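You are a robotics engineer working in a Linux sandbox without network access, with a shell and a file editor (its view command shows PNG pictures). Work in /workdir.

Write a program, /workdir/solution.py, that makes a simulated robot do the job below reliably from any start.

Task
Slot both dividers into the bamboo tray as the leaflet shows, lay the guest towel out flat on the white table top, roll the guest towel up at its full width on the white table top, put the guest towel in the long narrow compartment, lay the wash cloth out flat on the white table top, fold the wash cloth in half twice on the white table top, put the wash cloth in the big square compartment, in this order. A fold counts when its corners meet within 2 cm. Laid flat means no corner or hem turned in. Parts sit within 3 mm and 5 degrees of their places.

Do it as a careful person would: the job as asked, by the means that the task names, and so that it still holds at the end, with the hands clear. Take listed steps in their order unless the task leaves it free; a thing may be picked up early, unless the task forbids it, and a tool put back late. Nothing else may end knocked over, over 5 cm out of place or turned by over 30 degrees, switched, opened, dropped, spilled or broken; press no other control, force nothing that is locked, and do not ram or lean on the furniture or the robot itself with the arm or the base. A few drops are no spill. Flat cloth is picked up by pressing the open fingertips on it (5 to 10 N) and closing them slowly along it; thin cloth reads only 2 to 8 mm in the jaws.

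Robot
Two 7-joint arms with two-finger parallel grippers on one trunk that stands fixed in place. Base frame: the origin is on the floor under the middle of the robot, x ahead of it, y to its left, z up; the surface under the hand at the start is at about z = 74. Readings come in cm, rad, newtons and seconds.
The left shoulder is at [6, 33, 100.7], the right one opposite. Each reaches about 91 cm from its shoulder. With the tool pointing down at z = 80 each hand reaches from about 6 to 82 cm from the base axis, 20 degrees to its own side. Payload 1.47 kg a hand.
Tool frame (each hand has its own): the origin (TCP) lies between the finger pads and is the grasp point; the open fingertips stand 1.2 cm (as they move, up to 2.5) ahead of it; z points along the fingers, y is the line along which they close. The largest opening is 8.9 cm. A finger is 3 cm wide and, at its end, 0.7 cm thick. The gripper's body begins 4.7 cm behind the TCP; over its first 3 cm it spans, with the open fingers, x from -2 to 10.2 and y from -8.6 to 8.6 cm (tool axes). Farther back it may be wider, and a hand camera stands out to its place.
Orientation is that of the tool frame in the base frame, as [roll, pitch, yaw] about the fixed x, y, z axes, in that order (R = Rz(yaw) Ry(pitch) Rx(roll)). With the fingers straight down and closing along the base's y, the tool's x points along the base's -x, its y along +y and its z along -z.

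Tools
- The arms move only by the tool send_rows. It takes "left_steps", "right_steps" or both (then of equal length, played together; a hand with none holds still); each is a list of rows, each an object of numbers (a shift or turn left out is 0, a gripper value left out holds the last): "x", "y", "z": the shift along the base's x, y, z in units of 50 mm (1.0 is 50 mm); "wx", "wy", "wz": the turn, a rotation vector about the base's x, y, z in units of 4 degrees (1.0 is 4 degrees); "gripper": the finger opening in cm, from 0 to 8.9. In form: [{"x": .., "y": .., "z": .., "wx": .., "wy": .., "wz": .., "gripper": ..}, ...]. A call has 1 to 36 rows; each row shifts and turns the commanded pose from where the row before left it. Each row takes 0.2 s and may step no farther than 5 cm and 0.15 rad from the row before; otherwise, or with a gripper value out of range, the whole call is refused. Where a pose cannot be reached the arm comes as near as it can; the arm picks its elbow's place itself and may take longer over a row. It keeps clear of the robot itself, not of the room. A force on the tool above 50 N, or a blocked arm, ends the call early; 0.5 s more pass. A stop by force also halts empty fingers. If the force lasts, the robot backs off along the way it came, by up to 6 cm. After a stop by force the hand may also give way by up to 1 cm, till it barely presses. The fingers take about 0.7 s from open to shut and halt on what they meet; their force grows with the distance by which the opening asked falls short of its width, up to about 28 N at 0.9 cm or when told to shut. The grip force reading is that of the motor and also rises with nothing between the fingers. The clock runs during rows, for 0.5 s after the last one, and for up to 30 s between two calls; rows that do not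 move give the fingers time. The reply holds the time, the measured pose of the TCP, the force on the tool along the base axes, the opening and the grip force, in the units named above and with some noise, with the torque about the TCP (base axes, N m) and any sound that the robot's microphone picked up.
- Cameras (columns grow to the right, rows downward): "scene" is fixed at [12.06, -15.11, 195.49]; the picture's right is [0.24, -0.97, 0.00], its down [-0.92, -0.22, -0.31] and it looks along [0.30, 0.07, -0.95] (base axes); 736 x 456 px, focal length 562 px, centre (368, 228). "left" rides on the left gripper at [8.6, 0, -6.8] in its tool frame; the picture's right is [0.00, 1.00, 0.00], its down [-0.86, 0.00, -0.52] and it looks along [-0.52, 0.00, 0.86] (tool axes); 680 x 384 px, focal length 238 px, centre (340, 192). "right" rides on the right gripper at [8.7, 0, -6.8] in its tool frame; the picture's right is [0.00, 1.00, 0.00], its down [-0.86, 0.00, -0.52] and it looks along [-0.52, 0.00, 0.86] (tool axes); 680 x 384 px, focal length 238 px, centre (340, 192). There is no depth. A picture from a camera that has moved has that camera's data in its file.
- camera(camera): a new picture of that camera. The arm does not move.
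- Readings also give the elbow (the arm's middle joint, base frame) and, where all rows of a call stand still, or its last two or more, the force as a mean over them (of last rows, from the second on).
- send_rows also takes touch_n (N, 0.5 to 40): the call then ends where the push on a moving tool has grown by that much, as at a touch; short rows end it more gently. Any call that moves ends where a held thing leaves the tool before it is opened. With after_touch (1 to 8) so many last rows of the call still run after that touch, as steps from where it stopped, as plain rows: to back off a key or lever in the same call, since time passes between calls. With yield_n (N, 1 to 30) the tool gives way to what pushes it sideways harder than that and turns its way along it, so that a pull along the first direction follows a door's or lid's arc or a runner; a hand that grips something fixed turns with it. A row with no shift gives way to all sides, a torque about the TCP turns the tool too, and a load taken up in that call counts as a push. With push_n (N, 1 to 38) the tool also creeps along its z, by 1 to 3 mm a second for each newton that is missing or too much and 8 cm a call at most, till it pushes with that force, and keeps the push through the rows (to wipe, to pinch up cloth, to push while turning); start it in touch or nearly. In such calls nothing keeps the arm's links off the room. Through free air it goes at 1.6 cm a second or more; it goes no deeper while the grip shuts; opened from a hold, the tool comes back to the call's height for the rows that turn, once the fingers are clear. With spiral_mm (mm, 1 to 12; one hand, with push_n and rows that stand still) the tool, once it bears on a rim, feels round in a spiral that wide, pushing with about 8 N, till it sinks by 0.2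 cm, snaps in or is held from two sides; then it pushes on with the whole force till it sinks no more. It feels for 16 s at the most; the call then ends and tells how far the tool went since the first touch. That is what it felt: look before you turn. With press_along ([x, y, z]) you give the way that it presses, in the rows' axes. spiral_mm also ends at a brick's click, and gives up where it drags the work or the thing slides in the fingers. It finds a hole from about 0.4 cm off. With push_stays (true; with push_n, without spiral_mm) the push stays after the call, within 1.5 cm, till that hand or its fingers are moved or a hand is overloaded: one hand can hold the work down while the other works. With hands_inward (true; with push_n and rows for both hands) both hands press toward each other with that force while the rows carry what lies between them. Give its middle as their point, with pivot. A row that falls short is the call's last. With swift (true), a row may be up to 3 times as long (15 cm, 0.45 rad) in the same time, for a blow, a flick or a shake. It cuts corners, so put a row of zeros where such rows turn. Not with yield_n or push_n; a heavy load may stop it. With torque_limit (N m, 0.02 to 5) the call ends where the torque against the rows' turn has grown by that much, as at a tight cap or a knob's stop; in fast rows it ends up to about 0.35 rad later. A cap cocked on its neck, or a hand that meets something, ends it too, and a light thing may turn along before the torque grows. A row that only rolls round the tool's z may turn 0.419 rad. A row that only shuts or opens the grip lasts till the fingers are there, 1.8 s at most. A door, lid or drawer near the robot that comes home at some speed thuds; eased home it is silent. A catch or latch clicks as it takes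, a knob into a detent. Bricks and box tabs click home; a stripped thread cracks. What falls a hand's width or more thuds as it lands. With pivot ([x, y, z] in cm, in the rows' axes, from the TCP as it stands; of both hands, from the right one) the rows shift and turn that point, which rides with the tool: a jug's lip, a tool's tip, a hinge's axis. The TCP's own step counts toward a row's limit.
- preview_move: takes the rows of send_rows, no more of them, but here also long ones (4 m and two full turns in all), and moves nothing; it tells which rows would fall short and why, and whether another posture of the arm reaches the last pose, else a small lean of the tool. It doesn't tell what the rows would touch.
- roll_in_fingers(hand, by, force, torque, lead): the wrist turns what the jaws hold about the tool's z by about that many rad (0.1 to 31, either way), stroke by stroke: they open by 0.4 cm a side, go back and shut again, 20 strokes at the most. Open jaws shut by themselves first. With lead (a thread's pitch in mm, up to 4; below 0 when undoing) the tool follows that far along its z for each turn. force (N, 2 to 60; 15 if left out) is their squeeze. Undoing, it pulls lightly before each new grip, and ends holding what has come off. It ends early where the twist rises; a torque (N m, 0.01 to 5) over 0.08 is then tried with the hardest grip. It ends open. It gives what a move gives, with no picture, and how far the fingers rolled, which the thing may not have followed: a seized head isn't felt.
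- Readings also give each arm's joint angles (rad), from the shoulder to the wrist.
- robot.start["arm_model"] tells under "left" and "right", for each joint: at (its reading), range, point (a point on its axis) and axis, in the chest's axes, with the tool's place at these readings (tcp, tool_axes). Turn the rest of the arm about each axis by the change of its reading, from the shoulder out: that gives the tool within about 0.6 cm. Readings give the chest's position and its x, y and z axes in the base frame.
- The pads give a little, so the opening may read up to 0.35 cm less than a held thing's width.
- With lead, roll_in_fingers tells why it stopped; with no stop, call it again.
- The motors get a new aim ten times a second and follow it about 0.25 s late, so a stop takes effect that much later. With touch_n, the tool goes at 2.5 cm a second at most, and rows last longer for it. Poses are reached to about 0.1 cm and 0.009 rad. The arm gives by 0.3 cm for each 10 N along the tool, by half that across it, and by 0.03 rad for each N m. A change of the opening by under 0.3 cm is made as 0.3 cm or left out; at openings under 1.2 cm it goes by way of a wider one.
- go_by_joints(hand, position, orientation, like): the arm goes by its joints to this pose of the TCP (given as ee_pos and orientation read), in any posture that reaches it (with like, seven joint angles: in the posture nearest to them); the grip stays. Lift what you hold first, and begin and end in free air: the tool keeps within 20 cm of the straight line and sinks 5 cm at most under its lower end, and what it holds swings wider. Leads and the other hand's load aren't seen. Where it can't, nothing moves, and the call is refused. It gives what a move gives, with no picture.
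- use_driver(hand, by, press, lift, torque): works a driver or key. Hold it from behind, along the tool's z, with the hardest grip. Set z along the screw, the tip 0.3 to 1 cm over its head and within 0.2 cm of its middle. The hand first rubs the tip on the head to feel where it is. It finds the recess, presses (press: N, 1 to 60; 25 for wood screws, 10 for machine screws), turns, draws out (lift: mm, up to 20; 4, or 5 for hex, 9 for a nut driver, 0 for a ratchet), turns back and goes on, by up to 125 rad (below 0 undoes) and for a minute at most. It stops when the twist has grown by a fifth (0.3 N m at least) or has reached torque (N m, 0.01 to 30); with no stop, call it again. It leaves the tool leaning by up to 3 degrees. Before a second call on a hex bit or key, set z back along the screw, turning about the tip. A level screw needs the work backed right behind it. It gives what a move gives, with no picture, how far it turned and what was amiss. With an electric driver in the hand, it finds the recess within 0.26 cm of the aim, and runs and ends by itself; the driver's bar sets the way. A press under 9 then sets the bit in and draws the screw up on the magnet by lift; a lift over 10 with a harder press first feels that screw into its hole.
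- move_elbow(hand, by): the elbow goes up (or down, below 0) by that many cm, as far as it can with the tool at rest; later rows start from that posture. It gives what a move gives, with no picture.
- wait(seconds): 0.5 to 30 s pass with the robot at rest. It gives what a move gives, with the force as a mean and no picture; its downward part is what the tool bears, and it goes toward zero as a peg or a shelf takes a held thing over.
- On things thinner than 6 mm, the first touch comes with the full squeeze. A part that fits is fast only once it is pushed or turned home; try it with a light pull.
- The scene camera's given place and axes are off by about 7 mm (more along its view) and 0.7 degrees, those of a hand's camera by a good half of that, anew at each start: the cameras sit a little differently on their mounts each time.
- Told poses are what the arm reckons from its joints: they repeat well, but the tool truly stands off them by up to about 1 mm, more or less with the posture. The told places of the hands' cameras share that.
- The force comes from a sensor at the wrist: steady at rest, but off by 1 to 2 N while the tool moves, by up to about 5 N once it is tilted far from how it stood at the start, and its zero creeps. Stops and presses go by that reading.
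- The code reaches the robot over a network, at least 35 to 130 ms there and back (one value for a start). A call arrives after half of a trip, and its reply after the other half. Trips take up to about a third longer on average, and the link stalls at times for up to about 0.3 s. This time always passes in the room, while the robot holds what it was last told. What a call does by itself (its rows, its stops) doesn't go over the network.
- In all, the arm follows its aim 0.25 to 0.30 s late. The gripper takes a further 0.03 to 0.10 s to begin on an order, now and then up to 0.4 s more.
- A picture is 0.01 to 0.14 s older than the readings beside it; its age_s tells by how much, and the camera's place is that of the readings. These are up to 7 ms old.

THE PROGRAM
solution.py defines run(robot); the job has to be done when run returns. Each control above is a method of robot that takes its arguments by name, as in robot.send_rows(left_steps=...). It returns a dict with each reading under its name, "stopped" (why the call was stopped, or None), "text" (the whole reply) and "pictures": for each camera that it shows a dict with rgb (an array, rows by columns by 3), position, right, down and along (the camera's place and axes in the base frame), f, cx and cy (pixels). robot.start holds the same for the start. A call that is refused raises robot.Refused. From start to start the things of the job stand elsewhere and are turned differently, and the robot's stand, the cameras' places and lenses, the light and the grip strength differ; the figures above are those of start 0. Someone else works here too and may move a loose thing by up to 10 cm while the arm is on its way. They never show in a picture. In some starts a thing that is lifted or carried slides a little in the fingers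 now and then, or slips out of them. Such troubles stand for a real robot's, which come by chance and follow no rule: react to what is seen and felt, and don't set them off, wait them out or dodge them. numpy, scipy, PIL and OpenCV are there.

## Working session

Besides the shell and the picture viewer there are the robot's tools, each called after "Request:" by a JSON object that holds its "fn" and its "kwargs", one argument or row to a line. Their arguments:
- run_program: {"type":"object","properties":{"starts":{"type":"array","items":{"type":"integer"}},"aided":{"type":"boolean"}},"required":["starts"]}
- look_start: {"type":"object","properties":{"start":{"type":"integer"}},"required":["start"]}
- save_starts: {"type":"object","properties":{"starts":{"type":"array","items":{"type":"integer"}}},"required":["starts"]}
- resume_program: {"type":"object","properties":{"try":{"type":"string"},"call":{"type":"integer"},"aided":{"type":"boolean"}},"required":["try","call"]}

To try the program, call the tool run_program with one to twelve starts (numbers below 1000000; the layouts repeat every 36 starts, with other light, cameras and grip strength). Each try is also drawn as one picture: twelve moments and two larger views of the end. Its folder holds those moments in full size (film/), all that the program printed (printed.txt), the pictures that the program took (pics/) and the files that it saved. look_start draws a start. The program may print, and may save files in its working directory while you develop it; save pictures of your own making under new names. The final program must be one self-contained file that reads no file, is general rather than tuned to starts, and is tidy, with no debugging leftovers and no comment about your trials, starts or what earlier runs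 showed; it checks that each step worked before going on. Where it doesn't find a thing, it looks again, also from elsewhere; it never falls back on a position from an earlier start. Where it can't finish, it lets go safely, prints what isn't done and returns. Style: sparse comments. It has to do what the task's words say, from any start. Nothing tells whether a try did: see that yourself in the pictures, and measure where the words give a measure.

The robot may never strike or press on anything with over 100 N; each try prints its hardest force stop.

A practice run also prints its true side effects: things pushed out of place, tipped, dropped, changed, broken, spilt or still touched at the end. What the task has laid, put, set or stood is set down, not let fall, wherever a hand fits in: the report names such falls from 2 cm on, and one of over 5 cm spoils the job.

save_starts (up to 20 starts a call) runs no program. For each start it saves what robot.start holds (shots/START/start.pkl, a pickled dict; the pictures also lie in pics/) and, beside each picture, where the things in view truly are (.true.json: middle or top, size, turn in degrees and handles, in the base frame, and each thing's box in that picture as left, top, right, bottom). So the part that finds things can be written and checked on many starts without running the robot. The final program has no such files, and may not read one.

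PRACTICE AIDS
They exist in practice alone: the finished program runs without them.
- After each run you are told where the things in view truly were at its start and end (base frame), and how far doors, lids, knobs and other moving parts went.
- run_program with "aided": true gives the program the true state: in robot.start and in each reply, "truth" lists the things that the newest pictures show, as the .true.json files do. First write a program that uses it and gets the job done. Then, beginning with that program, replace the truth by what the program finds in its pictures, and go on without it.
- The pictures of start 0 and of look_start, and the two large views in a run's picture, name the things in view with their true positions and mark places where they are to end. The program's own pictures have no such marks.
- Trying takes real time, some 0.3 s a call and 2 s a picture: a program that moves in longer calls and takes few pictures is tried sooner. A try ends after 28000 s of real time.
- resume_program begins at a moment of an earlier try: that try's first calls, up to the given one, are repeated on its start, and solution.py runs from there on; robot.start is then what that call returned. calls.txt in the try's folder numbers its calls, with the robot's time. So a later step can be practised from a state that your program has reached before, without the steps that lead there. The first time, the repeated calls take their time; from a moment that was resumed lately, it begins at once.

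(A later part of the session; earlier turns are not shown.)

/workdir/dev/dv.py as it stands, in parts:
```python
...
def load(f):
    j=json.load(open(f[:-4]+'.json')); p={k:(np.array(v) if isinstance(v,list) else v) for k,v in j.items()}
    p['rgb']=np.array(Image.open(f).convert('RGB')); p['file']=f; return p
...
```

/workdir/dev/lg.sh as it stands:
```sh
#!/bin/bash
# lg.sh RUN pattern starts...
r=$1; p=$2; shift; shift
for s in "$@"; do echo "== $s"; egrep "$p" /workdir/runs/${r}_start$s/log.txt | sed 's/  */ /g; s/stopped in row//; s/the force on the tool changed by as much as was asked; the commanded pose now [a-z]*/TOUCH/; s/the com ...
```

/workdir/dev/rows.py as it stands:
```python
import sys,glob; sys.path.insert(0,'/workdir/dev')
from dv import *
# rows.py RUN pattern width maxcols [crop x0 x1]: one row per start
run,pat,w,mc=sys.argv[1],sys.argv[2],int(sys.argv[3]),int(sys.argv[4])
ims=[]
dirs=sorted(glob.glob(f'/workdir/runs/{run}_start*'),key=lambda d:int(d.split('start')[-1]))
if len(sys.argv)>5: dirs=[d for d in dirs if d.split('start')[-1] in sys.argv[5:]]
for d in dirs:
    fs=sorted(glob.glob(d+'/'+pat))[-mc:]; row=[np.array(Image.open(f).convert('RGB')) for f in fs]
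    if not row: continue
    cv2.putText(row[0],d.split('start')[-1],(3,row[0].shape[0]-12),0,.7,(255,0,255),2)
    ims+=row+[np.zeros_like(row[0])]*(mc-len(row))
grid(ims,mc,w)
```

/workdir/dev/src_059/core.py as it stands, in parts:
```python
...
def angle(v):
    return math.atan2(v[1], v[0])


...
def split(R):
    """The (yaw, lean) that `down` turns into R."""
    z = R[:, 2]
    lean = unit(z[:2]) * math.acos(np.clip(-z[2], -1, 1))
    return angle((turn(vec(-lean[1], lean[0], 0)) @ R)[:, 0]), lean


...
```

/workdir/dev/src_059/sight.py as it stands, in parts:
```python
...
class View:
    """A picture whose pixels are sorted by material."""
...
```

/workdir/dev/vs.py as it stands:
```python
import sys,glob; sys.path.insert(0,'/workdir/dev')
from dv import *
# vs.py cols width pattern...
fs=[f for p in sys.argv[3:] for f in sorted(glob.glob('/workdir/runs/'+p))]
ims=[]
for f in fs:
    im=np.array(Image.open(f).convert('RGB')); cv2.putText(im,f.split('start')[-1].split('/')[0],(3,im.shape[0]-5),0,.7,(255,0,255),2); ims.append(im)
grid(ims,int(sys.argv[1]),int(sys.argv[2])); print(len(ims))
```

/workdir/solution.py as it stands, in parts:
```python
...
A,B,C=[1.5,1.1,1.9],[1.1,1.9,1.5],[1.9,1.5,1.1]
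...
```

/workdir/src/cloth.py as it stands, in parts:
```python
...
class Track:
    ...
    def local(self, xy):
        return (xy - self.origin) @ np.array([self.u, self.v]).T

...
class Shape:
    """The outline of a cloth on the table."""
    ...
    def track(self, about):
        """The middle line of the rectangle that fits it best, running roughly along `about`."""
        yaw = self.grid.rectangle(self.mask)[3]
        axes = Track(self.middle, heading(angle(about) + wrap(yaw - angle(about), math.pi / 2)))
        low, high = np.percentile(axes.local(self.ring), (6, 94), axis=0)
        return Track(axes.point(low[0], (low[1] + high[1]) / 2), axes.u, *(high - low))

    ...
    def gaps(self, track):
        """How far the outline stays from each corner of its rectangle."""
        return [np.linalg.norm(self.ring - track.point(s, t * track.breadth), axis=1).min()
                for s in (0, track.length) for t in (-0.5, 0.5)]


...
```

```bash
cd /workdir; W=150 dev/lg.sh 060 '\] M |ERR|EXC|STOP|DRAG' 7 9 19 28 81 91 | sed 's/\[[0-9]* [0-9]*s\] //; s/  */ /g' ; grep -h "RIDGE\|EDGE" runs/060_start{7,9,19,28,81,91}/log.txt | sed 's/\[[0-9]* [0-9]*s\] //' | tr '\n' ';'
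```

```text
== 7
ERR1 [0.6 -1.7 1.1] [-0.5 -1.1 1.5]
M 1 fold max 1.3 s [1.1 -0.1 0.3 1.2] t [0.3 0.6 0.5 0.7] z [0.3 1.2 1.7 2.2] 14.4x14.3 0d 77.1
M 2 Ru max 2.0 s [1. -0.7 0.2 1.] t [3.1 2.6 2.5 1.5] z [0.3 1.1 1.5 1.9] 12.9x15.0 -3d 79.4
DRAG 1.5 [-0.8 1.2] [-0.7 1. 2.9] [1. 0.9 2.9]
M 3 drag1.5 max 2.1 s [1.2 -0.4 0.6 1.5] t [2.4 1.7 1.6 0.7] z [0.3 1.2 1.6 2.] 14.2x14.5 -11d 77.7
M 4 Rv max 2.0 s [1.1 -0.3 0.6 1.6] t [1.6 0.8 0.7 0.5] z [0.3 1. 1.5 2.] 14.4x13.3 -11d 78.3
DRAG 1.1 [-1.2 0.5] [-0.5 -0.5 4.8] [1.2 2. 6.4]
M 5 drag1.1 max 2.0 s [1.2 -0.3 0.8 1.7] t [1.3 0.5 0.5 0.3] z [0.3 0.9 1.6 2.1] 14.5x13.9 -15d 77.3
M 6 Rd max 1.9 s [1.3 -0.5 0.3 1.4] t [0.5 0.7 0.5 0.4] z [0.3 1.2 1.6 2.1] 15.0x13.8 -13d 77.4
M 7 Ru max 1.8 s [0.5 -0.6 -0.1 1.2] t [1.3 1.2 1.1 0.9] z [0.3 1.4 1.8 2.1] 13.2x14.7 -12d 77.8
DRAG 1.9 [-1.3 0.3] [0.1 0.3 0.6] [0. 0.7 1.]
M 8 drag1.9 max 1.9 s [0.7 -0.3 0.1 1.5] t [0.8 0.6 0.4 0.3] z [0.3 1.4 1.9 2.2] 14.2x14.2 -16d 76.7
M 9 Rv max 2.4 s [0.9 -0.2 0.3 1.6] t [2.7 1.4 0.6 0.4] z [0.3 1.1 1.4 1.7] 14.8x13.2 -18d 78.4
DRAG 1.5 [-1.3 1.2] [0.1 0. 2.3] [1. 0.6 2.9]
M 10 drag1.5 max 2.1 s [1. -0. 0.5 1.8] t [2.2 0.9 0.3 0.3] z [0.3 1.2 1.4 1.9] 14.9x13.3 -23d 78.2
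M 11 Rd max 1.8 s [0.4 -0.7 -0.2 1.1] t [1.7 0.9 0.8 0.5] z [0.3 1. 1.5 1.9] 14.2x13.2 -19d 78.5
DRAG 1.1 [-1.2 0.7] [-1.5 -1.5 8.2] [2.3 2. 10.6]
M 12 drag1.1 max 1.9 s [0.7 -0.4 0.1 1.5] t [1.4 0.6 0.5 0.1] z [0.3 1.1 1.6 2.] 14.7x13.4 -26d 78.1
M 13 Ru max 1.6 s [0.5 -0.1 -0. 1.5] t [2.7 1.8 1.9 1.5] z [0.3 1.3 1.9 2.] 13.4x14.6 -21d 78.5
== 9
ERR1 [0.1 -1. 0.6] [-0.6 -0.7 0.1]
M 1 fold max 1.2 s [1.4 0.7 0.5 1.6] t [0.3 0.7 0.5 0.1] z [0.3 0.5 1.8 2.3] 14.4x14.1 3d 77.4
M 2 Rv max 3.2 s [1.6 1.7 0.5 1.8] t [3.3 3. 0.7 0.1] z [0.9 0.3 2.5 3.1] 14.3x13.9 5d 77.7
DRAG 1.1 [-0.5 2.3] [-1. -1.2 4.5] [1.6 0.9 5.7]
M 3 drag1.1 max 3.2 s [1.5 1.9 0.4 1.7] t [3.2 2.2 0.5 -0.1] z [0.6 0.3 1.4 2.3] 14.3x13.5 4d 77.7
M 4 Rd max 2.3 s [0.7 0.4 -0.1 1.2] t [2.3 0.9 0.7 0.1] z [0.8 0.3 1.7 2.4] 14.2x14.0 5d 77.6
DRAG 1.9 [-0.8 1.2] [0.3 -0.4 0.5] [0.2 -0.2 0.6]
M 5 drag1.9 max 2.1 s [0.7 0.6 0. 1.3] t [1.9 0.4 0.5 -0.] z [0.4 0.3 1.4 2.3] 14.3x14.1 -2d 77.2
M 6 Ru max 1.4 s [0.8 -0.1 -0.2 1.2] t [1.4 1. 1. 0.7] z [0.3 0.6 1.7 2.5] 14.0x14.2 0d 78.3
M 7 Rv max 1.8 s [1.5 0.6 0.2 1.8] t [1. 0.1 0.8 -0.] z [0.3 0.3 1.7 2.3] 14.7x13.0 0d 78.2
DRAG 1.5 [-1. 0.6] [0.2 -0.6 1.6] [0.3 0.7 2.2]
M 8 drag1.5 max 1.7 s [1.4 0.5 0.1 1.7] t [0.9 0.1 0.7 -0.] z [0.3 0.3 1.7 2.4] 14.6x14.0 -3d 77.0
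M 9 Rd max 1.7 s [1.4 0.1 -0.1 1.2] t [-0.4 0.1 0.5 0.2] z [0.3 0.5 1.7 2.5] 14.7x13.7 0d 77.2
M 10 Ru max 1.1 s [0.8 -0.2 -0.2 0.8] t [0.8 0.9 1.4 1.1] z [0.3 0.8 1.7 2.1] 12.7x14.8 4d 79.0
== 19
ERR1 [-0.8 -0.5 1.4] [0.1 0.4 0.6]
M 1 fold max 2.2 s [0.1 0.5 -0. 1.8] t [1.2 1.2 1.8 0.7] z [0.3 0.8 1.2 2.] 14.3x14.7 -1d 77.9
DRAG 1.9 [-1.6 0.8] [-0.2 0.2 -0.3] [0.1 0.3 -0.3]
M 2 drag1.9 max 2.2 s [0.2 0.5 0. 1.9] t [1. 1. 1.5 0.4] z [0.3 0.8 1.2 2.] 14.3x14.6 -10d 77.8
M 3 Rd max 7.3 s [4.5 0.7 0.3 2.4] t [6.6 0.4 1. -0.1] z [0.2 0.3 0.8 1.8] 13.5x16.1 -16d 79.5
ERR1 [0.4 -1. 0.9] [-0.4 -1.3 0.7]
M 4 fold max 1.7 s [1.3 0.1 0.5 1.8] t [0.2 0.6 0.6 0.5] z [0.3 0.6 1.3 2.] 14.4x14.0 8d 78.6
== 28
ERR1 [2.5 -2. 0.7] [-0.7 -1.6 0.1]
M 1 fold max 2.6 s [1.8 -0.1 1.1 1.] t [0.2 1. -0. 2.6] z [0.3 0.6 1.8 3.3] 14.4x14.3 0d 78.1
DRAG 1.5 [-0.1 -2.2] [0.3 -0.6 1.8] [-0.7 -0.2 2.8]
M 2 drag1.5 max 2.6 s [1.6 -0.2 1. 0.9] t [0.2 1.1 0.1 2.7] z [0.3 0.6 1.8 3.2] 14.4x14.3 3d 78.0
M 3 Rv6 max 3.4 s [2. 0.4 0.9 1.4] t [3.4 0.7 0.2 1.5] z [0.3 0.3 1.2 3.6] 14.4x12.7 0d 79.3
M 4 Rd max 2.1 s [1.8 0.2 1.1 1.8] t [1.5 1.2 0.5 2.4] z [0.3 2.2 3.4 5.1] 14.5x13.8 6d 79.1
DRAG 1.1 [-0.8 -1.4] [-2.8 -0.5 10.6] [-3.6 1.4 14.6]
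M 5 drag1.1 max 2.3 s [2.1 -0. 0.9 1.2] t [-0.3 0.7 -0. 1.6] z [0.3 0.5 1.4 3.3] 14.5x13.6 2d 78.0
M 6 E4 max 2.0 s [1.5 -0.1 0.4 1.1] t [0.5 1.8 0.1 1.6] z [0.3 0.3 2.1 3.8] 14.4x13.7 1d 78.3
M 7 Rv6 max 3.3 s [2.1 0.8 1. 1.6] t [3. 0.2 -0.1 1.6] z [0.3 0.3 2. 3.7] 14.6x13.1 0d 78.4
M 8 Rd max 3.5 s [1.9 0.1 0. 1.] t [-0.5 0.9 0.9 2.9] z [0.3 0.6 2.4 4.8] 14.3x13.3 8d 78.8
DRAG 1.9 [-0.3 -2.4] [-0.1 0.2 2.8] [-1.6 -0.2 4.4]
M 9 drag1.9 max 3.6 s [2.1 0. 0.2 0.6] t [-0.8 0.2 0.3 2.4] z [0.3 0.3 1.5 3.3] 14.1x14.0 7d 77.6
M 10 E4 max 2.5 s [2.1 0.1 0.7 1.4] t [0.1 0.1 0.1 2.3] z [0.3 0.3 1.9 3.5] 14.7x14.0 7d 77.5
DRAG 1.5 [-0.4 -2.2] [-0.9 -0.7 3.6] [-1.3 0.3 3.5]
M 11 drag1.5 max 2.6 s [2.2 0.1 0.7 1.2] t [-0.1 -0.2 0. 2.2] z [0.3 0.3 1.6 3.] 14.7x14.1 8d 77.5
M 12 Rv6 max 3.6 s [2.4 0.8 0.5 1.] t [3. -0.2 1. 2.8] z [0.3 0.3 1.6 3.4] 14.6x13.9 15d 78.2
== 81
ERR1 [1. -1.2 0.2] [-0.5 -1.7 0.7]
M 1 fold max 1.6 s [1.7 0.1 0.1 1.7] t [0.2 0.6 0.4 0.6] z [0.3 1.2 1.9 2.2] 14.2x14.2 0d 77.5
M 2 Rv max 2.0 s [1.4 -0.1 -0. 1.5] t [0.9 1.5 0.9 0.3] z [0.3 1.1 1.9 2.1] 14.2x14.0 1d 77.7
DRAG 1.5 [-1.2 0.8] [0. 0. 1.2] [0.2 0.2 1.6]
M 3 drag1.5 max 2.3 s [1.5 -0.2 0.1 1.7] t [0.9 1.6 0.9 0.3] z [0.3 1.1 1.8 2.1] 14.4x13.9 -3d 77.8
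M 4 Ru max 2.9 s [0.7 -0.1 1.2 2.7] t [1.5 1.1 0.5 0.2] z [0.4 1.3 2. 2.] 14.8x14.3 -5d 77.3
DRAG 1.1 [-2.1 0.8] [-0.3 0.3 3.1] [0.5 1.4 3.7]
M 5 drag1.1 max 3.0 s [0.6 -0.1 1.1 2.7] t [1.3 1.1 0.4 0.1] z [0.4 1.3 2. 2.] 14.7x14.2 -9d 77.3
M 6 F max 4.1 s [1.2 0.4 -0.4 2.6] t [2.3 1.5 2.9 0.1] z [0.3 1.2 2.2 1.6] 14.8x14.8 -4d 77.2
DRAG 1.9 [-2.2 2.2] [0.2 0.2 0.2] [0.3 0.3 0.3]
M 7 drag1.9 max 4.1 s [1.1 0.4 -0.3 2.8] t [2.1 1.3 2.6 -0.1] z [0.3 1.2 2.2 1.5] 14.9x14.7 -18d 77.2
M 8 Rv max 3.8 s [1.3 0.3 -0.5 2.4] t [2.4 1.3 2.5 0.1] z [0.3 0.8 2.1 1.5] 14.7x14.2 -22d 77.8
DRAG 1.5 [-2. 2.] [0. 0. 1.2] [0.5 0.4 1.6]
M 9 drag1.5 max 3.8 s [1.5 0.4 -0.4 2.6] t [2.2 1.2 2.4 0.] z [0.3 0.9 2. 1.4] 15.0x14.2 -28d 77.8
M 10 Ru max 3.5 s [1.2 0.4 -0.1 2.6] t [2.2 1.6 2.5 0.2] z [0.3 1.2 2.2 1.4] 14.8x14.6 -27d 77.8
DRAG 1.1 [-2.1 2.] [-0.1 -0.4 3.6] [1.5 0.6 4.4]
M 11 drag1.1 max 3.6 s [1. 0.2 -0.3 2.3] t [2.3 1.6 2.5 0.1] z [0.3 1.1 2.2 1.5] 14.8x14.7 -30d 77.7
M 12 F max 5.0 s [2. 1.1 -0.8 2.6] t [1.7 1.3 3.8 0.1] z [0.3 1.1 1.8 1.2] 15.4x14.7 -27d 77.2
DRAG 1.9 [-1.8 2.2] [0. 0. 0.4] [0.2 0.1 0.1]
M 13 drag1.9 max 5.0 s [2.3 1.5 -0.6 3.1] t [1.5 1.1 3.3 -0.1] z [0.3 1.1 1.8 1.1] 15.7x14.9 -42d 77.2
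== 91
ERR1 [0.4 -1.1 0.1] [-0.3 -0.2 0.8]
M 1 fold max 1.5 s [0.4 -0. -0.3 1.1] t [0.2 0.5 0.9 1.5] z [0.3 0.8 1.5 2.1] 14.3x13.9 0d 79.3
DRAG 1.1 [-1.1 -1.] [-0.2 0.2 4.6] [-1.3 2.6 7.2]
M 2 drag1.1 max 1.6 s [0.4 0.1 -0.2 1.1] t [-0. 0.4 0.7 1.4] z [0.3 0.7 1.5 2.1] 14.3x13.9 -2d 79.8
M 3 Ru max 4.7 s [4.4 0.3 -0.2 1.5] t [0.4 0.1 1.2 1.6] z [0.3 0.3 1. 2.5] 13.0x13.8 4d 79.7
M 4 Rv6 max 4.3 s [2.9 -0.1 -0.2 1.9] t [3.4 0.3 1. 1.7] z [0.2 0.8 2.4 3.] 14.1x13.4 4d 78.6
M 5 G max 3.5 s [3.4 1.3 0.2 -0.] t [1.2 1.3 0.7 2.] z [0.3 0.3 0.9 1.5] 15.1x14.1 7d 77.8
DRAG 1.9 [1.7 -0.9] [0.3 0.4 0.] [0.2 0.2 0.]
M 6 drag1.9 max 3.3 s [3.4 1.2 0.1 0.1] t [1.1 1.3 0.6 1.8] z [0.3 0.3 0.9 1.6] 14.9x14.0 13d 77.9
M 7 Ru max 3.1 s [2.5 0.6 -0.6 -0.1] t [1. 1.8 1.2 2.6] z [0.3 0.3 0.6 1.3] 13.6x14.1 13d 78.8
DRAG 1.5 [0.9 -1.3] [0.4 0.7 1.] [-0.1 0.4 1.1]
M 8 drag1.5 max 3.2 s [2.8 0.7 -0.4 0.2] t [0.8 1.4 0.8 2.] z [0.3 0.3 0.6 1.4] 14.3x13.9 14d 78.4
M 9 Rv6 max 4.6 s [4.6 1.1 0.3 0.4] t [-0.1 1.5 0.6 1.9] z [0.3 0.3 0.7 1.3] 15.2x13.7 14d 78.0
DRAG 1.1 [1.6 -1.2] [-0.3 0.8 3.5] [-0.1 -0.4 4.4]
M 10 drag1.1 max 4.5 s [3.9 0.6 -0.2 0.1] t [-0.1 1.9 1. 2.4] z [0.3 0.3 0.7 1.3] 15.2x14.3 20d 77.9
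RIDGE w 1.92 z 1.53;RIDGE w 1.84 z 1.55;RIDGE w 1.76 z 1.44;RIDGE w 1.96 z 1.7;RIDGE w 2.12 z 1.4;RIDGE w 2.24 z 1.57;RIDGE w 2.4 z 1.96;RIDGE w 1.99 z 1.44;RIDGE w 1.71 z 1.63;RIDGE w 2.04 z 1.47;RIDGE w 2.07 z 1.48;RIDGE w 1.76 z 1.67;RIDGE w 1.96 z 1.65;RIDGE w 1.55 z 1.3;RIDGE w 1.88 z 1.41;RIDGE w 2.12 z 1.51;EDGE w 1.16;RIDGE w 1.97 z 1.68;RIDGE w 2.32 z 1.5;EDGE w 1.39;RIDGE w 2.0 z 1.49;RIDGE w 2.16 z 1.53;RIDGE w 1.89 z 1.35;EDGE w 1.44;RIDGE w 1.96 z 1.3;RIDGE w 2.12 z 1.48;EDGE w 1.08;RIDGE w 2.23 z 1.53;RIDGE w 1.73 z 1.43;EDGE w 0.79;RIDGE w 2.57 z 1.43;RIDGE w 1.87 z 1.82;
```

```bash
cd /workdir && W=170 dev/lg.sh 060 '\] M |ERR|EXC|STOP|EDGE' 43 45 55 64 79 100 | sed 's/\[[0-9]* [0-9]*s\] //; s/  */ /g' | grep -v "drag" | awk '/^EDGE/{w=$3; next} {print $0, w; w=""}'
```

```text
== 43 
ERR1 [0.8 -1.2 1.3] [-0.4 -0.7 1.5] 
M 1 fold max 1.4 s [0.7 0. -0.1 1.2] t [0.1 0.4 0.2 0.7] z [0.3 1.2 1.9 2.3] 14.0x14.1 3d 76.8 
M 2 E4 max 2.7 s [2.2 -0.3 -0.2 1.5] t [-0.1 0.9 0.4 0.3] z [0.3 0.6 1.7 2.7] 14.9x13.9 -6d 77.6 1.55
M 3 E1 max 2.6 s [1.8 -0.4 -0.4 1.2] t [0.2 1.4 0.9 0.3] z [0.3 0.7 1.6 2.4] 14.6x13.9 -10d 77.6 1.12
M 4 H max 6.7 s [5.8 -0.2 -0.2 1.1] t [-1.4 1.6 1.5 1.4] z [0.3 0.8 1.4 2.] 15.9x15.1 -10d 77.1 1.68
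ERR1 [0.1 -1.1 0.5] [-0.5 -0.4 0.4] 
M 5 fold max 1.7 s [1. 0.5 0.2 1.9] t [0.5 1. 0.9 0.5] z [0.3 0.6 1.4 2.1] 14.6x14.2 0d 77.8 
M 7 E4 max 4.1 s [3.3 0.5 0.1 1.9] t [-0.9 1.2 1.7 1.] z [0.3 0.3 0.8 2.3] 15.8x14.8 -14d 78.1 1.53
== 45 
ERR1 [-0.4 -1.3 1.6] [-0.1 -1.2 0.4] 
M 1 fold max 1.4 s [1. -0.1 -0.1 1.3] t [0.3 0.5 0.4 0.6] z [0.3 0.7 1.3 2.] 14.2x14.0 0d 77.3 
M 2 E1 max 1.5 s [0.9 -0.3 0.1 1.2] t [0.4 0.8 0.3 0.5] z [0.3 0.8 1.3 2.1] 14.3x13.8 3d 77.5 0.92
M 3 H max 3.3 s [2.2 0. 0.9 2.] t [-0.6 1.9 0.4 0.3] z [0.6 0.4 0.9 1.7] 15.0x14.2 5d 77.1 1.64
M 4 E4 max 3.6 s [3.4 -0.2 0.7 1.2] t [3.3 3.2 1.5 1.1] z [0.2 0.3 0.3 1.2] 15.7x14.3 16d 77.3 0.92
M 6 E1 max 4.7 s [3.8 -0.6 0.3 0.5] t [1.1 2.7 0.6 0.4] z [0.3 0.3 0.4 1.2] 15.6x14.1 15d 77.3 0.84
== 55 
ERR1 [0. -2.4 0.2] [-1.9 -0.9 0.5] 
M 1 fold max 2.6 s [1.3 0. 1.2 1.] t [-0.1 2.1 0.6 1.1] z [0.3 0.6 1.3 1.9] 14.0x14.5 0d 78.9 
M 2 H max 4.0 s [1.5 0.1 1.1 0.1] t [-0.9 2.9 1.1 1.6] z [0.3 0.6 1.4 1.8] 13.7x14.8 0d 78.8 1.35
M 3 E4 max 7.8 s [4.6 -0.8 0.6 0.3] t [-0.9 4.7 2.2 2.2] z [0.6 0.3 0.4 0.9] 15.7x15.5 3d 78.5 0.87
ERR1 [-1. -0.4 0.4] [-0.5 0.6 1.6] 
M 4 fold max 1.6 s [0.9 1.3 0.2 1.3] t [0.3 0.6 1.5 0.3] z [0.3 1. 1.4 2.2] 14.3x14.2 1d 78.0 
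M 5 E1 max 1.8 s [1.3 1. 0.2 1.1] t [0.5 0.6 1.8 0.7] z [0.3 1.1 1.4 1.8] 14.3x14.3 3d 78.1 0.93
M 6 H max 2.3 s [2.4 1.5 0.3 1.7] t [0.9 0.8 2.1 0.7] z [1.8 3.6 2.8 4.1] 14.6x14.5 10d 78.3 1.29
== 64 
STOP {} 3 (right hand): the force on the tool passed its limit at 53 N (the readings are from after the (([34.86, 14.21, 76.3]), ([-25.1, 3.7, 21.6])) (([34.9 
EXC 3 (right hand): the force on the tool passed  
ERR1 [0.4 -2. 1.7] [-1.2 -0.9 0.5] 
M 1 fold max 2.2 s [0.9 0. 1.9 1.8] t [-0. 1.3 0.1 0.2] z [0.3 0.8 0.9 2.4] 14.4x14.5 1d 77.5 
M 2 F max 3.5 s [2.3 -0.5 1.2 0.8] t [0.1 2.2 0.4 0.5] z [0.3 0.3 0.5 1.9] 14.6x14.3 7d 77.6 1.08
M 3 G max 3.8 s [3.8 -0.1 0.4 0.6] t [1.5 1.3 0.6 0.6] z [0.3 0.3 1.1 2.3] 15.0x14.1 12d 77.6 1.08
M 4 Rv max 5.3 s [4.4 1.1 1.4 1.6] t [4.4 0.7 0.2 -0.1] z [0.3 0.3 0.4 1.5] 15.2x11.5 5d 79.1 
== 79 
STOP {} 3 (left hand): the force on the tool passed its limit at 53 N (the readings are from after the (([34.98, 24.51, 76.37]), ([-7.1, 0.1, 7.])) (([40.14,  
EXC 3 (left hand): the force on the tool passed i 
ERR1 [0.5 -1.1 0.8] [-0.6 -0.6 0.8] 
M 1 fold max 1.9 s [1.3 0.4 0.4 2.] t [-0.2 0.3 -0. 0.9] z [0.3 1.1 1.6 2.6] 14.5x13.6 -5d 78.3 
M 3 G max 3.0 s [2. 0. 0. 2.6] t [-0.3 2. 0.7 0.3] z [0.3 0.8 1.2 2.3] 15.2x13.7 -4d 78.7 1.0
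M 5 F max 2.7 s [2.4 0.9 -0.2 1.9] t [0.1 1.5 1. 0.1] z [0.3 0.8 1.2 2.3] 15.4x13.9 -10d 77.9 0.96
M 6 Ru max 3.5 s [3.4 0.7 -0.1 1.4] t [1.3 2.5 2. 1.3] z [0.3 0.3 0.7 1.8] 11.3x15.5 -10d 79.2 
M 7 G max 3.7 s [3.5 1.1 -0.1 1.1] t [0.7 1.9 1.3 0.5] z [0.4 0.5 0.9 2.1] 15.7x14.3 -3d 77.6 1.0
M 8 F max 3.5 s [3.4 0.4 0. 1.4] t [0.4 1.9 0.9 0.2] z [0.3 0.3 0.8 2.3] 15.6x14.2 -3d 77.5 1.0
== 100 
ERR1 [0.5 -1.7 0.5] [0.3 -1. 0.5] 
M 1 fold max 1.7 s [1.4 0.3 0.6 1.3] t [0.1 -0.1 0.2 1.3] z [0.3 0.5 1.8 2.1] 14.4x13.8 -1d 78.2 
M 3 E4 max 2.3 s [2.1 0.5 0.6 1.8] t [-0.3 -0.3 0.6 1.6] z [0.3 0.3 1.7 2.1] 14.9x13.9 -10d 77.4 1.12
M 5 Rd max 2.4 s [2.4 -0. 0.7 1.7] t [-0.4 -0.1 0.4 1.2] z [0.3 0.3 1.3 2.] 15.2x13.7 -12d 77.5 
M 7 H max 2.4 s [2.7 0.5 0.8 1.9] t [1.4 0.3 0.6 1.1] z [1.4 0.8 3. 3.6] 15.1x14.1 -7d 78.1 0.99
M 8 E4 max 2.1 s [3.1 2.8 1.2 2.5] t [1.4 0.5 0.7 1.] z [1.7 0.9 3.7 3.9] 15.2x14.2 -14d 78.6 1.15
M 9 Rd max 5.0 s [4.5 -0.1 0.7 1.7] t [-1.2 0.6 0.9 1.] z [0.3 0.3 1.3 2.] 15.2x14.0 -12d 77.6 
M 10 H max 5.3 s [3.7 -0.4 0.3 1.2] t [-0.6 2.8 2.8 2.8] z [0.3 0.3 1.6 2.2] 15.2x15.9 -7d 77.5 1.24
M 11 E4 max 6.0 s [4.2 -0.1 0.2 1.4] t [-0.7 3.1 3.7 3.4] z [0.3 0.3 1.9 2.2] 15.6x15.6 -10d 77.3 1.05
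```

```bash
cd /workdir && python3 dev/rows.py 060 'm*.png' 170 9 7 9 28 43 45 55
```

```text
(no output)
```

View /workdir/dev/a.png

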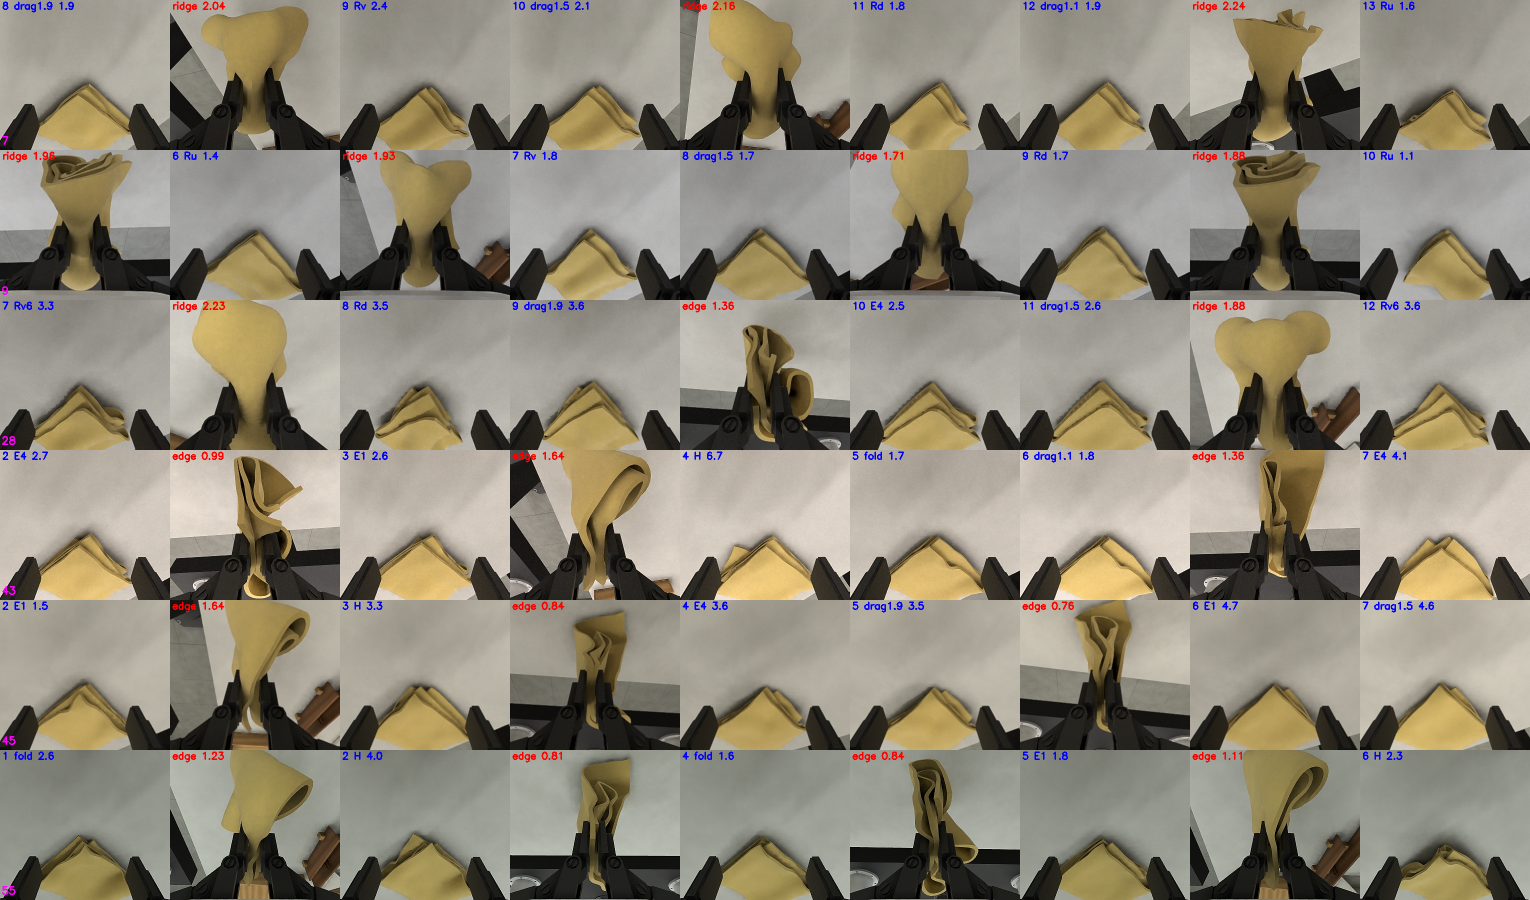

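```bash
cd /workdir && for s in 64 79; do grep -B5 -A6 STOP runs/060_start$s/log.txt | cut -c1-330; done; n=$(grep STOP runs/060_start64/log.txt | sed 's/\[\([0-9]*\) .*/\1/'); sed -n "$((n-3)),$((n+1))p" runs/060_start64/calls.txt | cut -c1-300;  n=$(grep STOP runs/060_start79/log.txt | sed 's/\[\([0-9]*\) .*/\1/'); sed -n "$((n-3)),$((n+1))p" runs/060_start79/calls.txt | cut -c1-300
```

```text
[108 260s] pull_taut -> 23.59 ('(41.03)', [0.48, 0.55])
[110 268s] lay -> None ('(23.59, True)', [0.48, 0.55])
[117 282s] look 8 w a1.01 1.0 o[35.4  3.7] 0d 27.6x27.7 gap0.6 75.7
[117 282s] flatten -> Shape 
[121 297s] pinch [('l', 4.27, 0.05), ('r', 4.15, 0.05)]
[122 298s] STOP {} stopped in row 3 (right hand): the force on the tool passed its limit at 53 N (the readings are from after the (array([34.86, 14.21, 76.3 ]), array([-25.1,   3.7,  21.6])) (array([34.93, -6.69, 76.32]), array([-18.8,  -1.5,  12.4]))
[122 298s] EXC stopped in row 3 (right hand): the force on the tool passed 
[126 314s] set_down -> None 
[132 325s] look 9 w a1.00 0.99 o[31.5  3.6] 1d 27.5x27.8 gap1.4 75.5
[136 345s] pinch [('2@0.4', 0.43, 0.01), ('1@0.4', 0.41, 0.01)]
[139 350s] pull_taut -> 21.92 ('(41.03)', [0.43, 0.41])
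[141 359s] lay -> None ('(21.92, True)', [0.43, 0.41])
[92 209s] pull_taut -> 23.40 ('(41.03)', [0.72, 0.44])
[94 218s] lay -> None ('(23.40, True)', [0.72, 0.44])
[99 228s] look 7 w a0.99 0.99 o[36.2 14.1] 3d 27.4x27.8 gap0.9 74.9
[99 228s] flatten -> Shape 
[103 243s] pinch [('l', 4.56, 0.03), ('r', 0.48, 0.1)]
[104 245s] STOP {} stopped in row 3 (left hand): the force on the tool passed its limit at 53 N (the readings are from after the  (array([34.98, 24.51, 76.37]), array([-7.1,  0.1,  7. ])) (array([40.14,  3.76, 76.91]), array([-0.6,  1.2,  1. ]))
[104 245s] EXC stopped in row 3 (left hand): the force on the tool passed i
[108 258s] set_down -> None 
[114 269s] look 8 w a0.96 0.96 o[34.6 12.7] 14d 26.7x27.9 gap1.5 75.5
[118 290s] pinch [('2@0.5', 0.48, 0.0), ('3@0.2', 0.72, 0.0)]
[121 295s] pull_taut -> 23.02 ('(41.03)', [0.44, 0.68])
[123 303s] lay -> None ('(23.02, True)', [0.48, 0.68])
119 291.2 s send_rows
120 294.2 s send_rows
121 296.6 s send_rows
122 297.6 s send_rows
123 301.6 s send_rows
101 237.8 s send_rows
102 240.8 s send_rows
103 243.3 s send_rows
104 245.2 s send_rows
105 247.6 s send_rows
```

```bash
cd /workdir && cat > dev/f1.py <<'E'
import sys,glob,pickle,re; sys.path[:0]=['/workdir/src']
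from wash import *
np.set_printoptions(precision=1,suppress=True,linewidth=200,floatmode='fixed',sign=' ')
for run in sys.argv[1:]:
  for d in sorted(glob.glob(f'/workdir/runs/{run}_start*')):
    fs=sorted(glob.glob(d+'/v*.pkl')); D=[pickle.load(open(f,'rb')) for f in fs]
    for a,b,f in zip(D,D[1:],fs):
        if a['kind']==YELLOW==b['kind'] and a['true'] and b['true'] and a['true']['lies_open']>.95 and .47<b['true']['lies_open']<.56:
            k=np.array(a['true']['own_corners']); i=np.argsort(k[:,0]); o=sorted(i[:2],key=lambda j:-k[j,1])+sorted(i[2:],key=lambda j:-k[j,1])
            hand='right'
            def shape(x,z):
                best=None
                for h in x['white']:
                    pass
                h='right' if abs(x['pic']['right'][0])>.7 else 'left'
                return Shape.of(View(x['pic'],x['white'][h],x['mount'][h]),YELLOW,z),h
            sh,h=shape(a,LYING); tr=sh.track(AHEAD); A=tr.local(k[o,:2]); B=tr.local(np.array(b['true']['own_corners'])[o,:2])
            if abs(B[0,0]-B[2,0])>4: continue
            s2,h2=shape(b,TABLE+.7); t2=s2.track(AHEAD)
            print(d.split('start')[1].ljust(4),h[0],'%3.0fd'%math.degrees(angle(tr.u)),'t0',A[:,1]-[13.5,-13.5,13.5,-13.5],'t1',B[:,1]-[13.5,-13.5,13.5,-13.5],'draw',(B-A)[2:,0],'ds',B[:2,0]-B[2:,0],'dt',B[:2,1]-B[2:,1],'| %.1fx%.1f'%(t2.length,t2.breadth),np.array(s2.gaps(t2)))
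E
python3 dev/f1.py 060 059
```

```text
100  r  -2d t0 [-1.3 -0.8 -0.1 -0.7] t1 [-1.6 -1.4  0.1 -0.4] draw [-12.0 -11.1] ds [ 0.6  0.3] dt [-1.7 -1.0] | 13.9x28.6 [ 0.6  0.4  0.5  1.2]
19   r  -1d t0 [-1.1 -0.9 -0.0 -0.9] t1 [-1.6 -1.6 -1.1 -2.0] draw [-10.3 -10.9] ds [-0.8  0.1] dt [-0.5  0.4] | 13.9x27.8 [ 0.3  0.1  0.5  0.7]
19   r   3d t0 [-0.5 -1.2 -0.6 -0.6] t1 [-1.6 -1.9 -0.6 -0.6] draw [-14.0 -12.4] ds [ 0.4 -0.5] dt [-1.0 -1.3] | 14.0x28.5 [ 0.8  0.7  0.4  0.6]
28   r   2d t0 [-0.7  0.0 -0.0 -0.4] t1 [-1.4 -1.3  0.7  0.3] draw [-12.8 -11.2] ds [ 2.4 -0.8] dt [-2.1 -1.6] | 13.9x28.1 [ 0.8  0.4  1.1  1.7]
43   r   2d t0 [-0.2 -0.1  0.0 -0.5] t1 [-1.2 -1.1  0.0 -0.4] draw [-11.8 -11.3] ds [ 0.7 -0.4] dt [-1.2 -0.7] | 14.0x28.3 [ 0.7  0.3  0.4  0.7]
43   r  -2d t0 [-0.2 -0.5 -0.3 -0.6] t1 [-1.5 -1.4 -0.4 -1.0] draw [-15.6 -15.1] ds [ 0.1 -0.5] dt [-1.1 -0.4] | 13.9x28.2 [ 0.7  0.1  0.6  0.9]
45   r   1d t0 [ 0.1 -0.1  0.4  0.0] t1 [-0.8 -1.3  0.4 -0.1] draw [-12.8 -12.1] ds [-0.4 -0.1] dt [-1.3 -1.2] | 13.8x28.5 [ 0.7  0.3  0.4  0.4]
55   r  -2d t0 [ 0.1 -0.2  0.2  0.5] t1 [-1.2 -0.3  1.2  0.6] draw [-15.7 -14.4] ds [ 0.1 -1.9] dt [-2.4 -1.0] | 14.2x28.8 [ 0.5  0.1  1.1  0.6]
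55   r   2d t0 [-0.3 -0.4  0.1 -0.7] t1 [-1.4 -1.2 -1.1 -1.9] draw [-10.3 -11.1] ds [-1.0 -0.5] dt [-0.4  0.6] | 14.2x28.4 [ 0.3  0.0  0.7  0.4]
64   r   3d t0 [-0.3 -0.2 -0.4 -1.1] t1 [-1.9 -1.3  0.1 -0.5] draw [-11.4 -10.9] ds [ 0.3 -1.2] dt [-2.0 -0.8] | 13.8x28.4 [ 0.5  0.4  0.9  0.8]
7    r   2d t0 [-0.5 -0.2  0.3 -0.1] t1 [-1.5 -1.4  0.2 -0.3] draw [-11.4 -10.8] ds [ 0.6 -0.5] dt [-1.7 -1.1] | 13.9x28.6 [ 0.8  0.4  0.3  0.9]
79   r  -8d t0 [ 0.4 -0.3 -0.1 -0.2] t1 [-0.8 -1.0  0.3 -0.4] draw [-14.0 -13.1] ds [ 0.6 -0.5] dt [-1.0 -0.7] | 13.6x27.8 [ 0.7  0.2  0.5  0.6]
81   r   0d t0 [-0.1 -0.4  0.1  1.0] t1 [-0.9 -1.3  0.3  0.4] draw [-14.2 -13.0] ds [ 1.0 -0.5] dt [-1.2 -1.7] | 13.6x28.0 [ 0.9  0.2  0.4  1.1]
9    r  -2d t0 [ 1.1  0.3  0.6  0.7] t1 [-0.2 -0.2  0.8  0.5] draw [-14.7 -14.7] ds [ 0.1 -0.6] dt [-1.0 -0.7] | 13.8x28.3 [ 0.5  0.4  0.7  0.5]
91   r  -2d t0 [-0.3 -0.7 -0.7 -0.2] t1 [-1.2 -0.9 -0.1 -0.7] draw [-15.0 -14.5] ds [ 0.4 -0.3] dt [-1.1 -0.2] | 13.7x28.1 [ 0.6  0.2  0.6  0.6]
13   r   4d t0 [-0.2  0.3  0.6 -0.4] t1 [ 0.0  0.1  0.9 -0.0] draw [-11.9 -11.7] ds [ 0.2  0.2] dt [-0.9  0.2] | 14.0x28.0 [ 0.3  0.3  0.4  0.8]
16   r   1d t0 [-0.1 -0.1 -0.3 -0.7] t1 [-0.3 -0.0 -0.6 -0.8] draw [-10.4 -11.0] ds [-1.0  0.7] dt [ 0.3  0.8] | 13.7x27.9 [ 0.5  0.5  0.7  0.6]
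16   r   5d t0 [ 0.2 -0.7 -0.1 -0.1] t1 [-0.2 -0.5  0.2 -0.1] draw [-15.9 -15.5] ds [-0.4  0.1] dt [-0.4 -0.4] | 13.6x27.8 [ 0.4  0.4  0.3  0.2]
19   r   0d t0 [-0.4 -0.5 -1.5 -0.7] t1 [-0.7 -0.5 -0.7 -1.1] draw [-15.4 -14.6] ds [-0.7 -0.2] dt [ 0.0  0.6] | 13.8x28.0 [ 0.4  0.2  0.6  0.7]
19   r   2d t0 [-0.3 -1.0 -0.6 -0.6] t1 [-1.2 -0.7  0.7  0.3] draw [-17.3 -15.3] ds [ 0.8 -0.8] dt [-1.9 -1.1] | 14.1x28.5 [ 0.8  0.5  0.6  1.0]
19   r   1d t0 [-0.3 -0.6 -0.2 -0.9] t1 [-0.3 -0.5 -0.3 -1.0] draw [-11.8 -12.0] ds [-0.4 -0.3] dt [ 0.0  0.5] | 14.0x28.2 [ 0.3  0.5  0.6  0.6]
28   r  -3d t0 [-0.0 -0.2 -0.2 -0.6] t1 [-0.2 -0.3 -0.3 -0.7] draw [-11.8 -12.1] ds [-0.0  0.3] dt [ 0.1  0.4] | 13.6x27.6 [ 0.5  0.2  0.7  0.4]
28   r  -6d t0 [-0.5 -0.4 -0.2 -0.9] t1 [-0.3 -0.5 -1.4 -2.1] draw [-11.8 -13.0] ds [-1.6  0.4] dt [ 1.0  1.7] | 13.7x28.0 [ 0.5  0.2  0.6  1.4]
7    r  -9d t0 [-0.0 -0.6 -1.1 -0.3] t1 [-0.1 -0.2 -1.1 -0.9] draw [-16.1 -16.1] ds [-0.1  0.7] dt [ 1.0  0.7] | 13.9x28.2 [ 0.5  0.5  0.6  0.4]
7    r   3d t0 [ 0.2 -0.2  0.1  0.7] t1 [-0.5 -0.1  0.1  0.1] draw [-14.7 -14.4] ds [-0.5 -0.1] dt [-0.7 -0.2] | 13.7x27.9 [ 0.2  0.3  0.7  0.4]
7    r   1d t0 [-0.1 -0.5  0.3 -0.1] t1 [-0.4 -0.3  0.3 -0.5] draw [-15.3 -15.7] ds [ 0.3 -0.3] dt [-0.7  0.2] | 13.9x28.0 [ 0.5  0.1  0.5  0.5]
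9    r   1d t0 [ 1.0  0.6  0.8  0.2] t1 [ 0.8  0.8  1.0  0.2] draw [-15.0 -14.7] ds [-0.3  0.0] dt [-0.2  0.6] | 13.9x28.2 [ 0.3  0.3  0.6  0.5]
9    r  -5d t0 [ 0.9  0.6  0.4  0.8] t1 [ 0.8  0.8  0.9  0.6] draw [-15.8 -16.1] ds [-0.1 -0.0] dt [-0.1  0.2] | 13.7x28.2 [ 0.5  0.5  0.7  0.4]
```

```bash
cd /workdir && grep -h "look\|pinch\|pull_taut\|lay\|STOP\|SLIP" runs/059_start18/log.txt | cut -c1-150 | tail -50; python3 dev/vs.py 6 250 '059_start18/v*g.png'
```

```text
[130 195s] look 1 w a0.33 0.33 o[76.5 30.7] -42d 20.4x17.0 gap7.1 79.4
[133 204s] pinch [('l', 1.23, 0.19)]
[139 217s] look 2 w a0.38 0.39 o[72.2 57.3] -44d 22.0x17.8 gap6.3 78.9
[146 225s] look 3 g a0.28 0.29 o[44.4 36.8] -34d 23.0x17.0 gap7.0 79.8
[150 245s] pinch [('-', 0.48, 0.0), ('2@0.4', 0.33, 0.43)]
[153 252s] SLIPPED stopped in row 5 (right hand): the held thing left (array([ 55.79,  36.73, 116.15]), 0.45) (array([ 55.3 ,   5.84, 116.03]), 0.0)
[161 276s] look 4 g a0.22 0.22 o[45.3 16.1] 3d 20.8x14.9 gap4.8 80.2
[165 295s] pinch [('-', 0.72, 0.01), ('-', 0.81, 0.07)]
[168 303s] pull_taut -> 22.50 ('(50.27)', [0.33, 0.72])
[170 312s] lay -> None ('(22.50, False)', [0.36, 0.69])
[181 335s] look 5 g a0.48 0.47 o[65.8 18. ] -26d 24.4x28.8 gap11.0 78.7
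[185 350s] pinch [('3@0.4', 0.45, 0.01), ('0@0.8', 0.45, 0.04)]
[188 359s] pull_taut -> 31.12 ('(50.27)', [0.45, 0.39])
[190 367s] lay -> None ('(31.12, False)', [0.45, 0.39])
[197 381s] look 6 g a0.78 0.78 o[47.3 16.5] 4d 27.7x34.2 gap6.6 76.3
[201 398s] pinch [('-', 0.81, 0.01), ('1@0.4', 0.48, 0.01)]
[204 405s] pull_taut -> 23.47 ('(50.27)', [0.75, 0.45])
[206 415s] lay -> None ('(23.47, False)', [0.75, 0.45])
[217 436s] look 7 g a0.83 0.82 o[59.3 23.4] -5d 27.4x37.6 gap10.7 77.5
[221 456s] pinch [('3@0.5', 0.69, 0.01), ('0@0.9', 0.84, 0.01)]
[224 463s] pull_taut -> 34.45 ('(50.27)', [0.69, 0.72])
[226 471s] lay -> None ('(34.45, False)', [0.69, 0.69])
[233 485s] look 8 g a1.00 1.0 o[47.5 21.9] -1d 27.9x39.3 gap1.0 75.0
[237 506s] pinch [('2@0.3', 0.69, 0.01), ('1@0.5', 0.48, 0.01)]
[240 512s] pull_taut -> 35.72 ('(50.27)', [0.45, 0.45])
[242 521s] lay -> None ('(35.72, False)', [0.45, 0.45])
[247 531s] look 9 g a1.01 1.0 o[44.5 22.3] -1d 27.9x39.6 gap0.6 75.1
[251 548s] pinch [('3@0.1', 0.69, 0.01), ('0@0.3', 0.51, 0.01)]
[254 554s] pull_taut -> 35.88 ('(50.27)', [0.69, 0.48])
[256 562s] lay -> None ('(35.88, False)', [0.69, 0.48])
[261 573s] look 10 g a1.01 1.0 o[45.  23.4] -2d 27.9x39.6 gap0.7 75.0
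[265 590s] pinch [('2@0.4', 0.72, 0.01), ('1@0.4', 0.48, 0.01)]
[268 596s] pull_taut -> 35.80 ('(50.27)', [0.48, 0.45])
[270 604s] lay -> None ('(35.80, False)', [0.48, 0.45])
[275 616s] look 11 g a1.01 1.0 o[44.5 22.7] -2d 28.0x39.6 gap0.6 75.1
[279 633s] pinch [('3@0.2', 0.33, 0.01), ('0@0.4', 0.48, 0.0)]
[282 639s] pull_taut -> 36.43 ('(50.27)', [0.27, 0.45])
[284 647s] lay -> None ('(36.43, False)', [0.27, 0.45])
[291 660s] look 12 g a1.00 1.0 o[42.6 20.5] 3d 27.9x39.3 gap0.9 74.8
[295 676s] pinch [('2@0.2', 0.72, 0.01), ('1@0.4', 0.48, 0.01)]
[298 683s] pull_taut -> 35.82 ('(50.27)', [0.48, 0.45])
[300 690s] lay -> None ('(35.82, False)', [0.48, 0.45])
[305 701s] look 13 g a1.01 1.0 o[44.8 22.7] -1d 28.0x39.6 gap0.6 74.9
[309 722s] pinch [('3@0.3', 0.69, 0.01), ('0@0.4', 0.51, 0.0)]
[312 728s] pull_taut -> 35.72 ('(50.27)', [0.6, 0.48])
[314 736s] lay -> None ('(35.72, False)', [0.6, 0.48])
11
```

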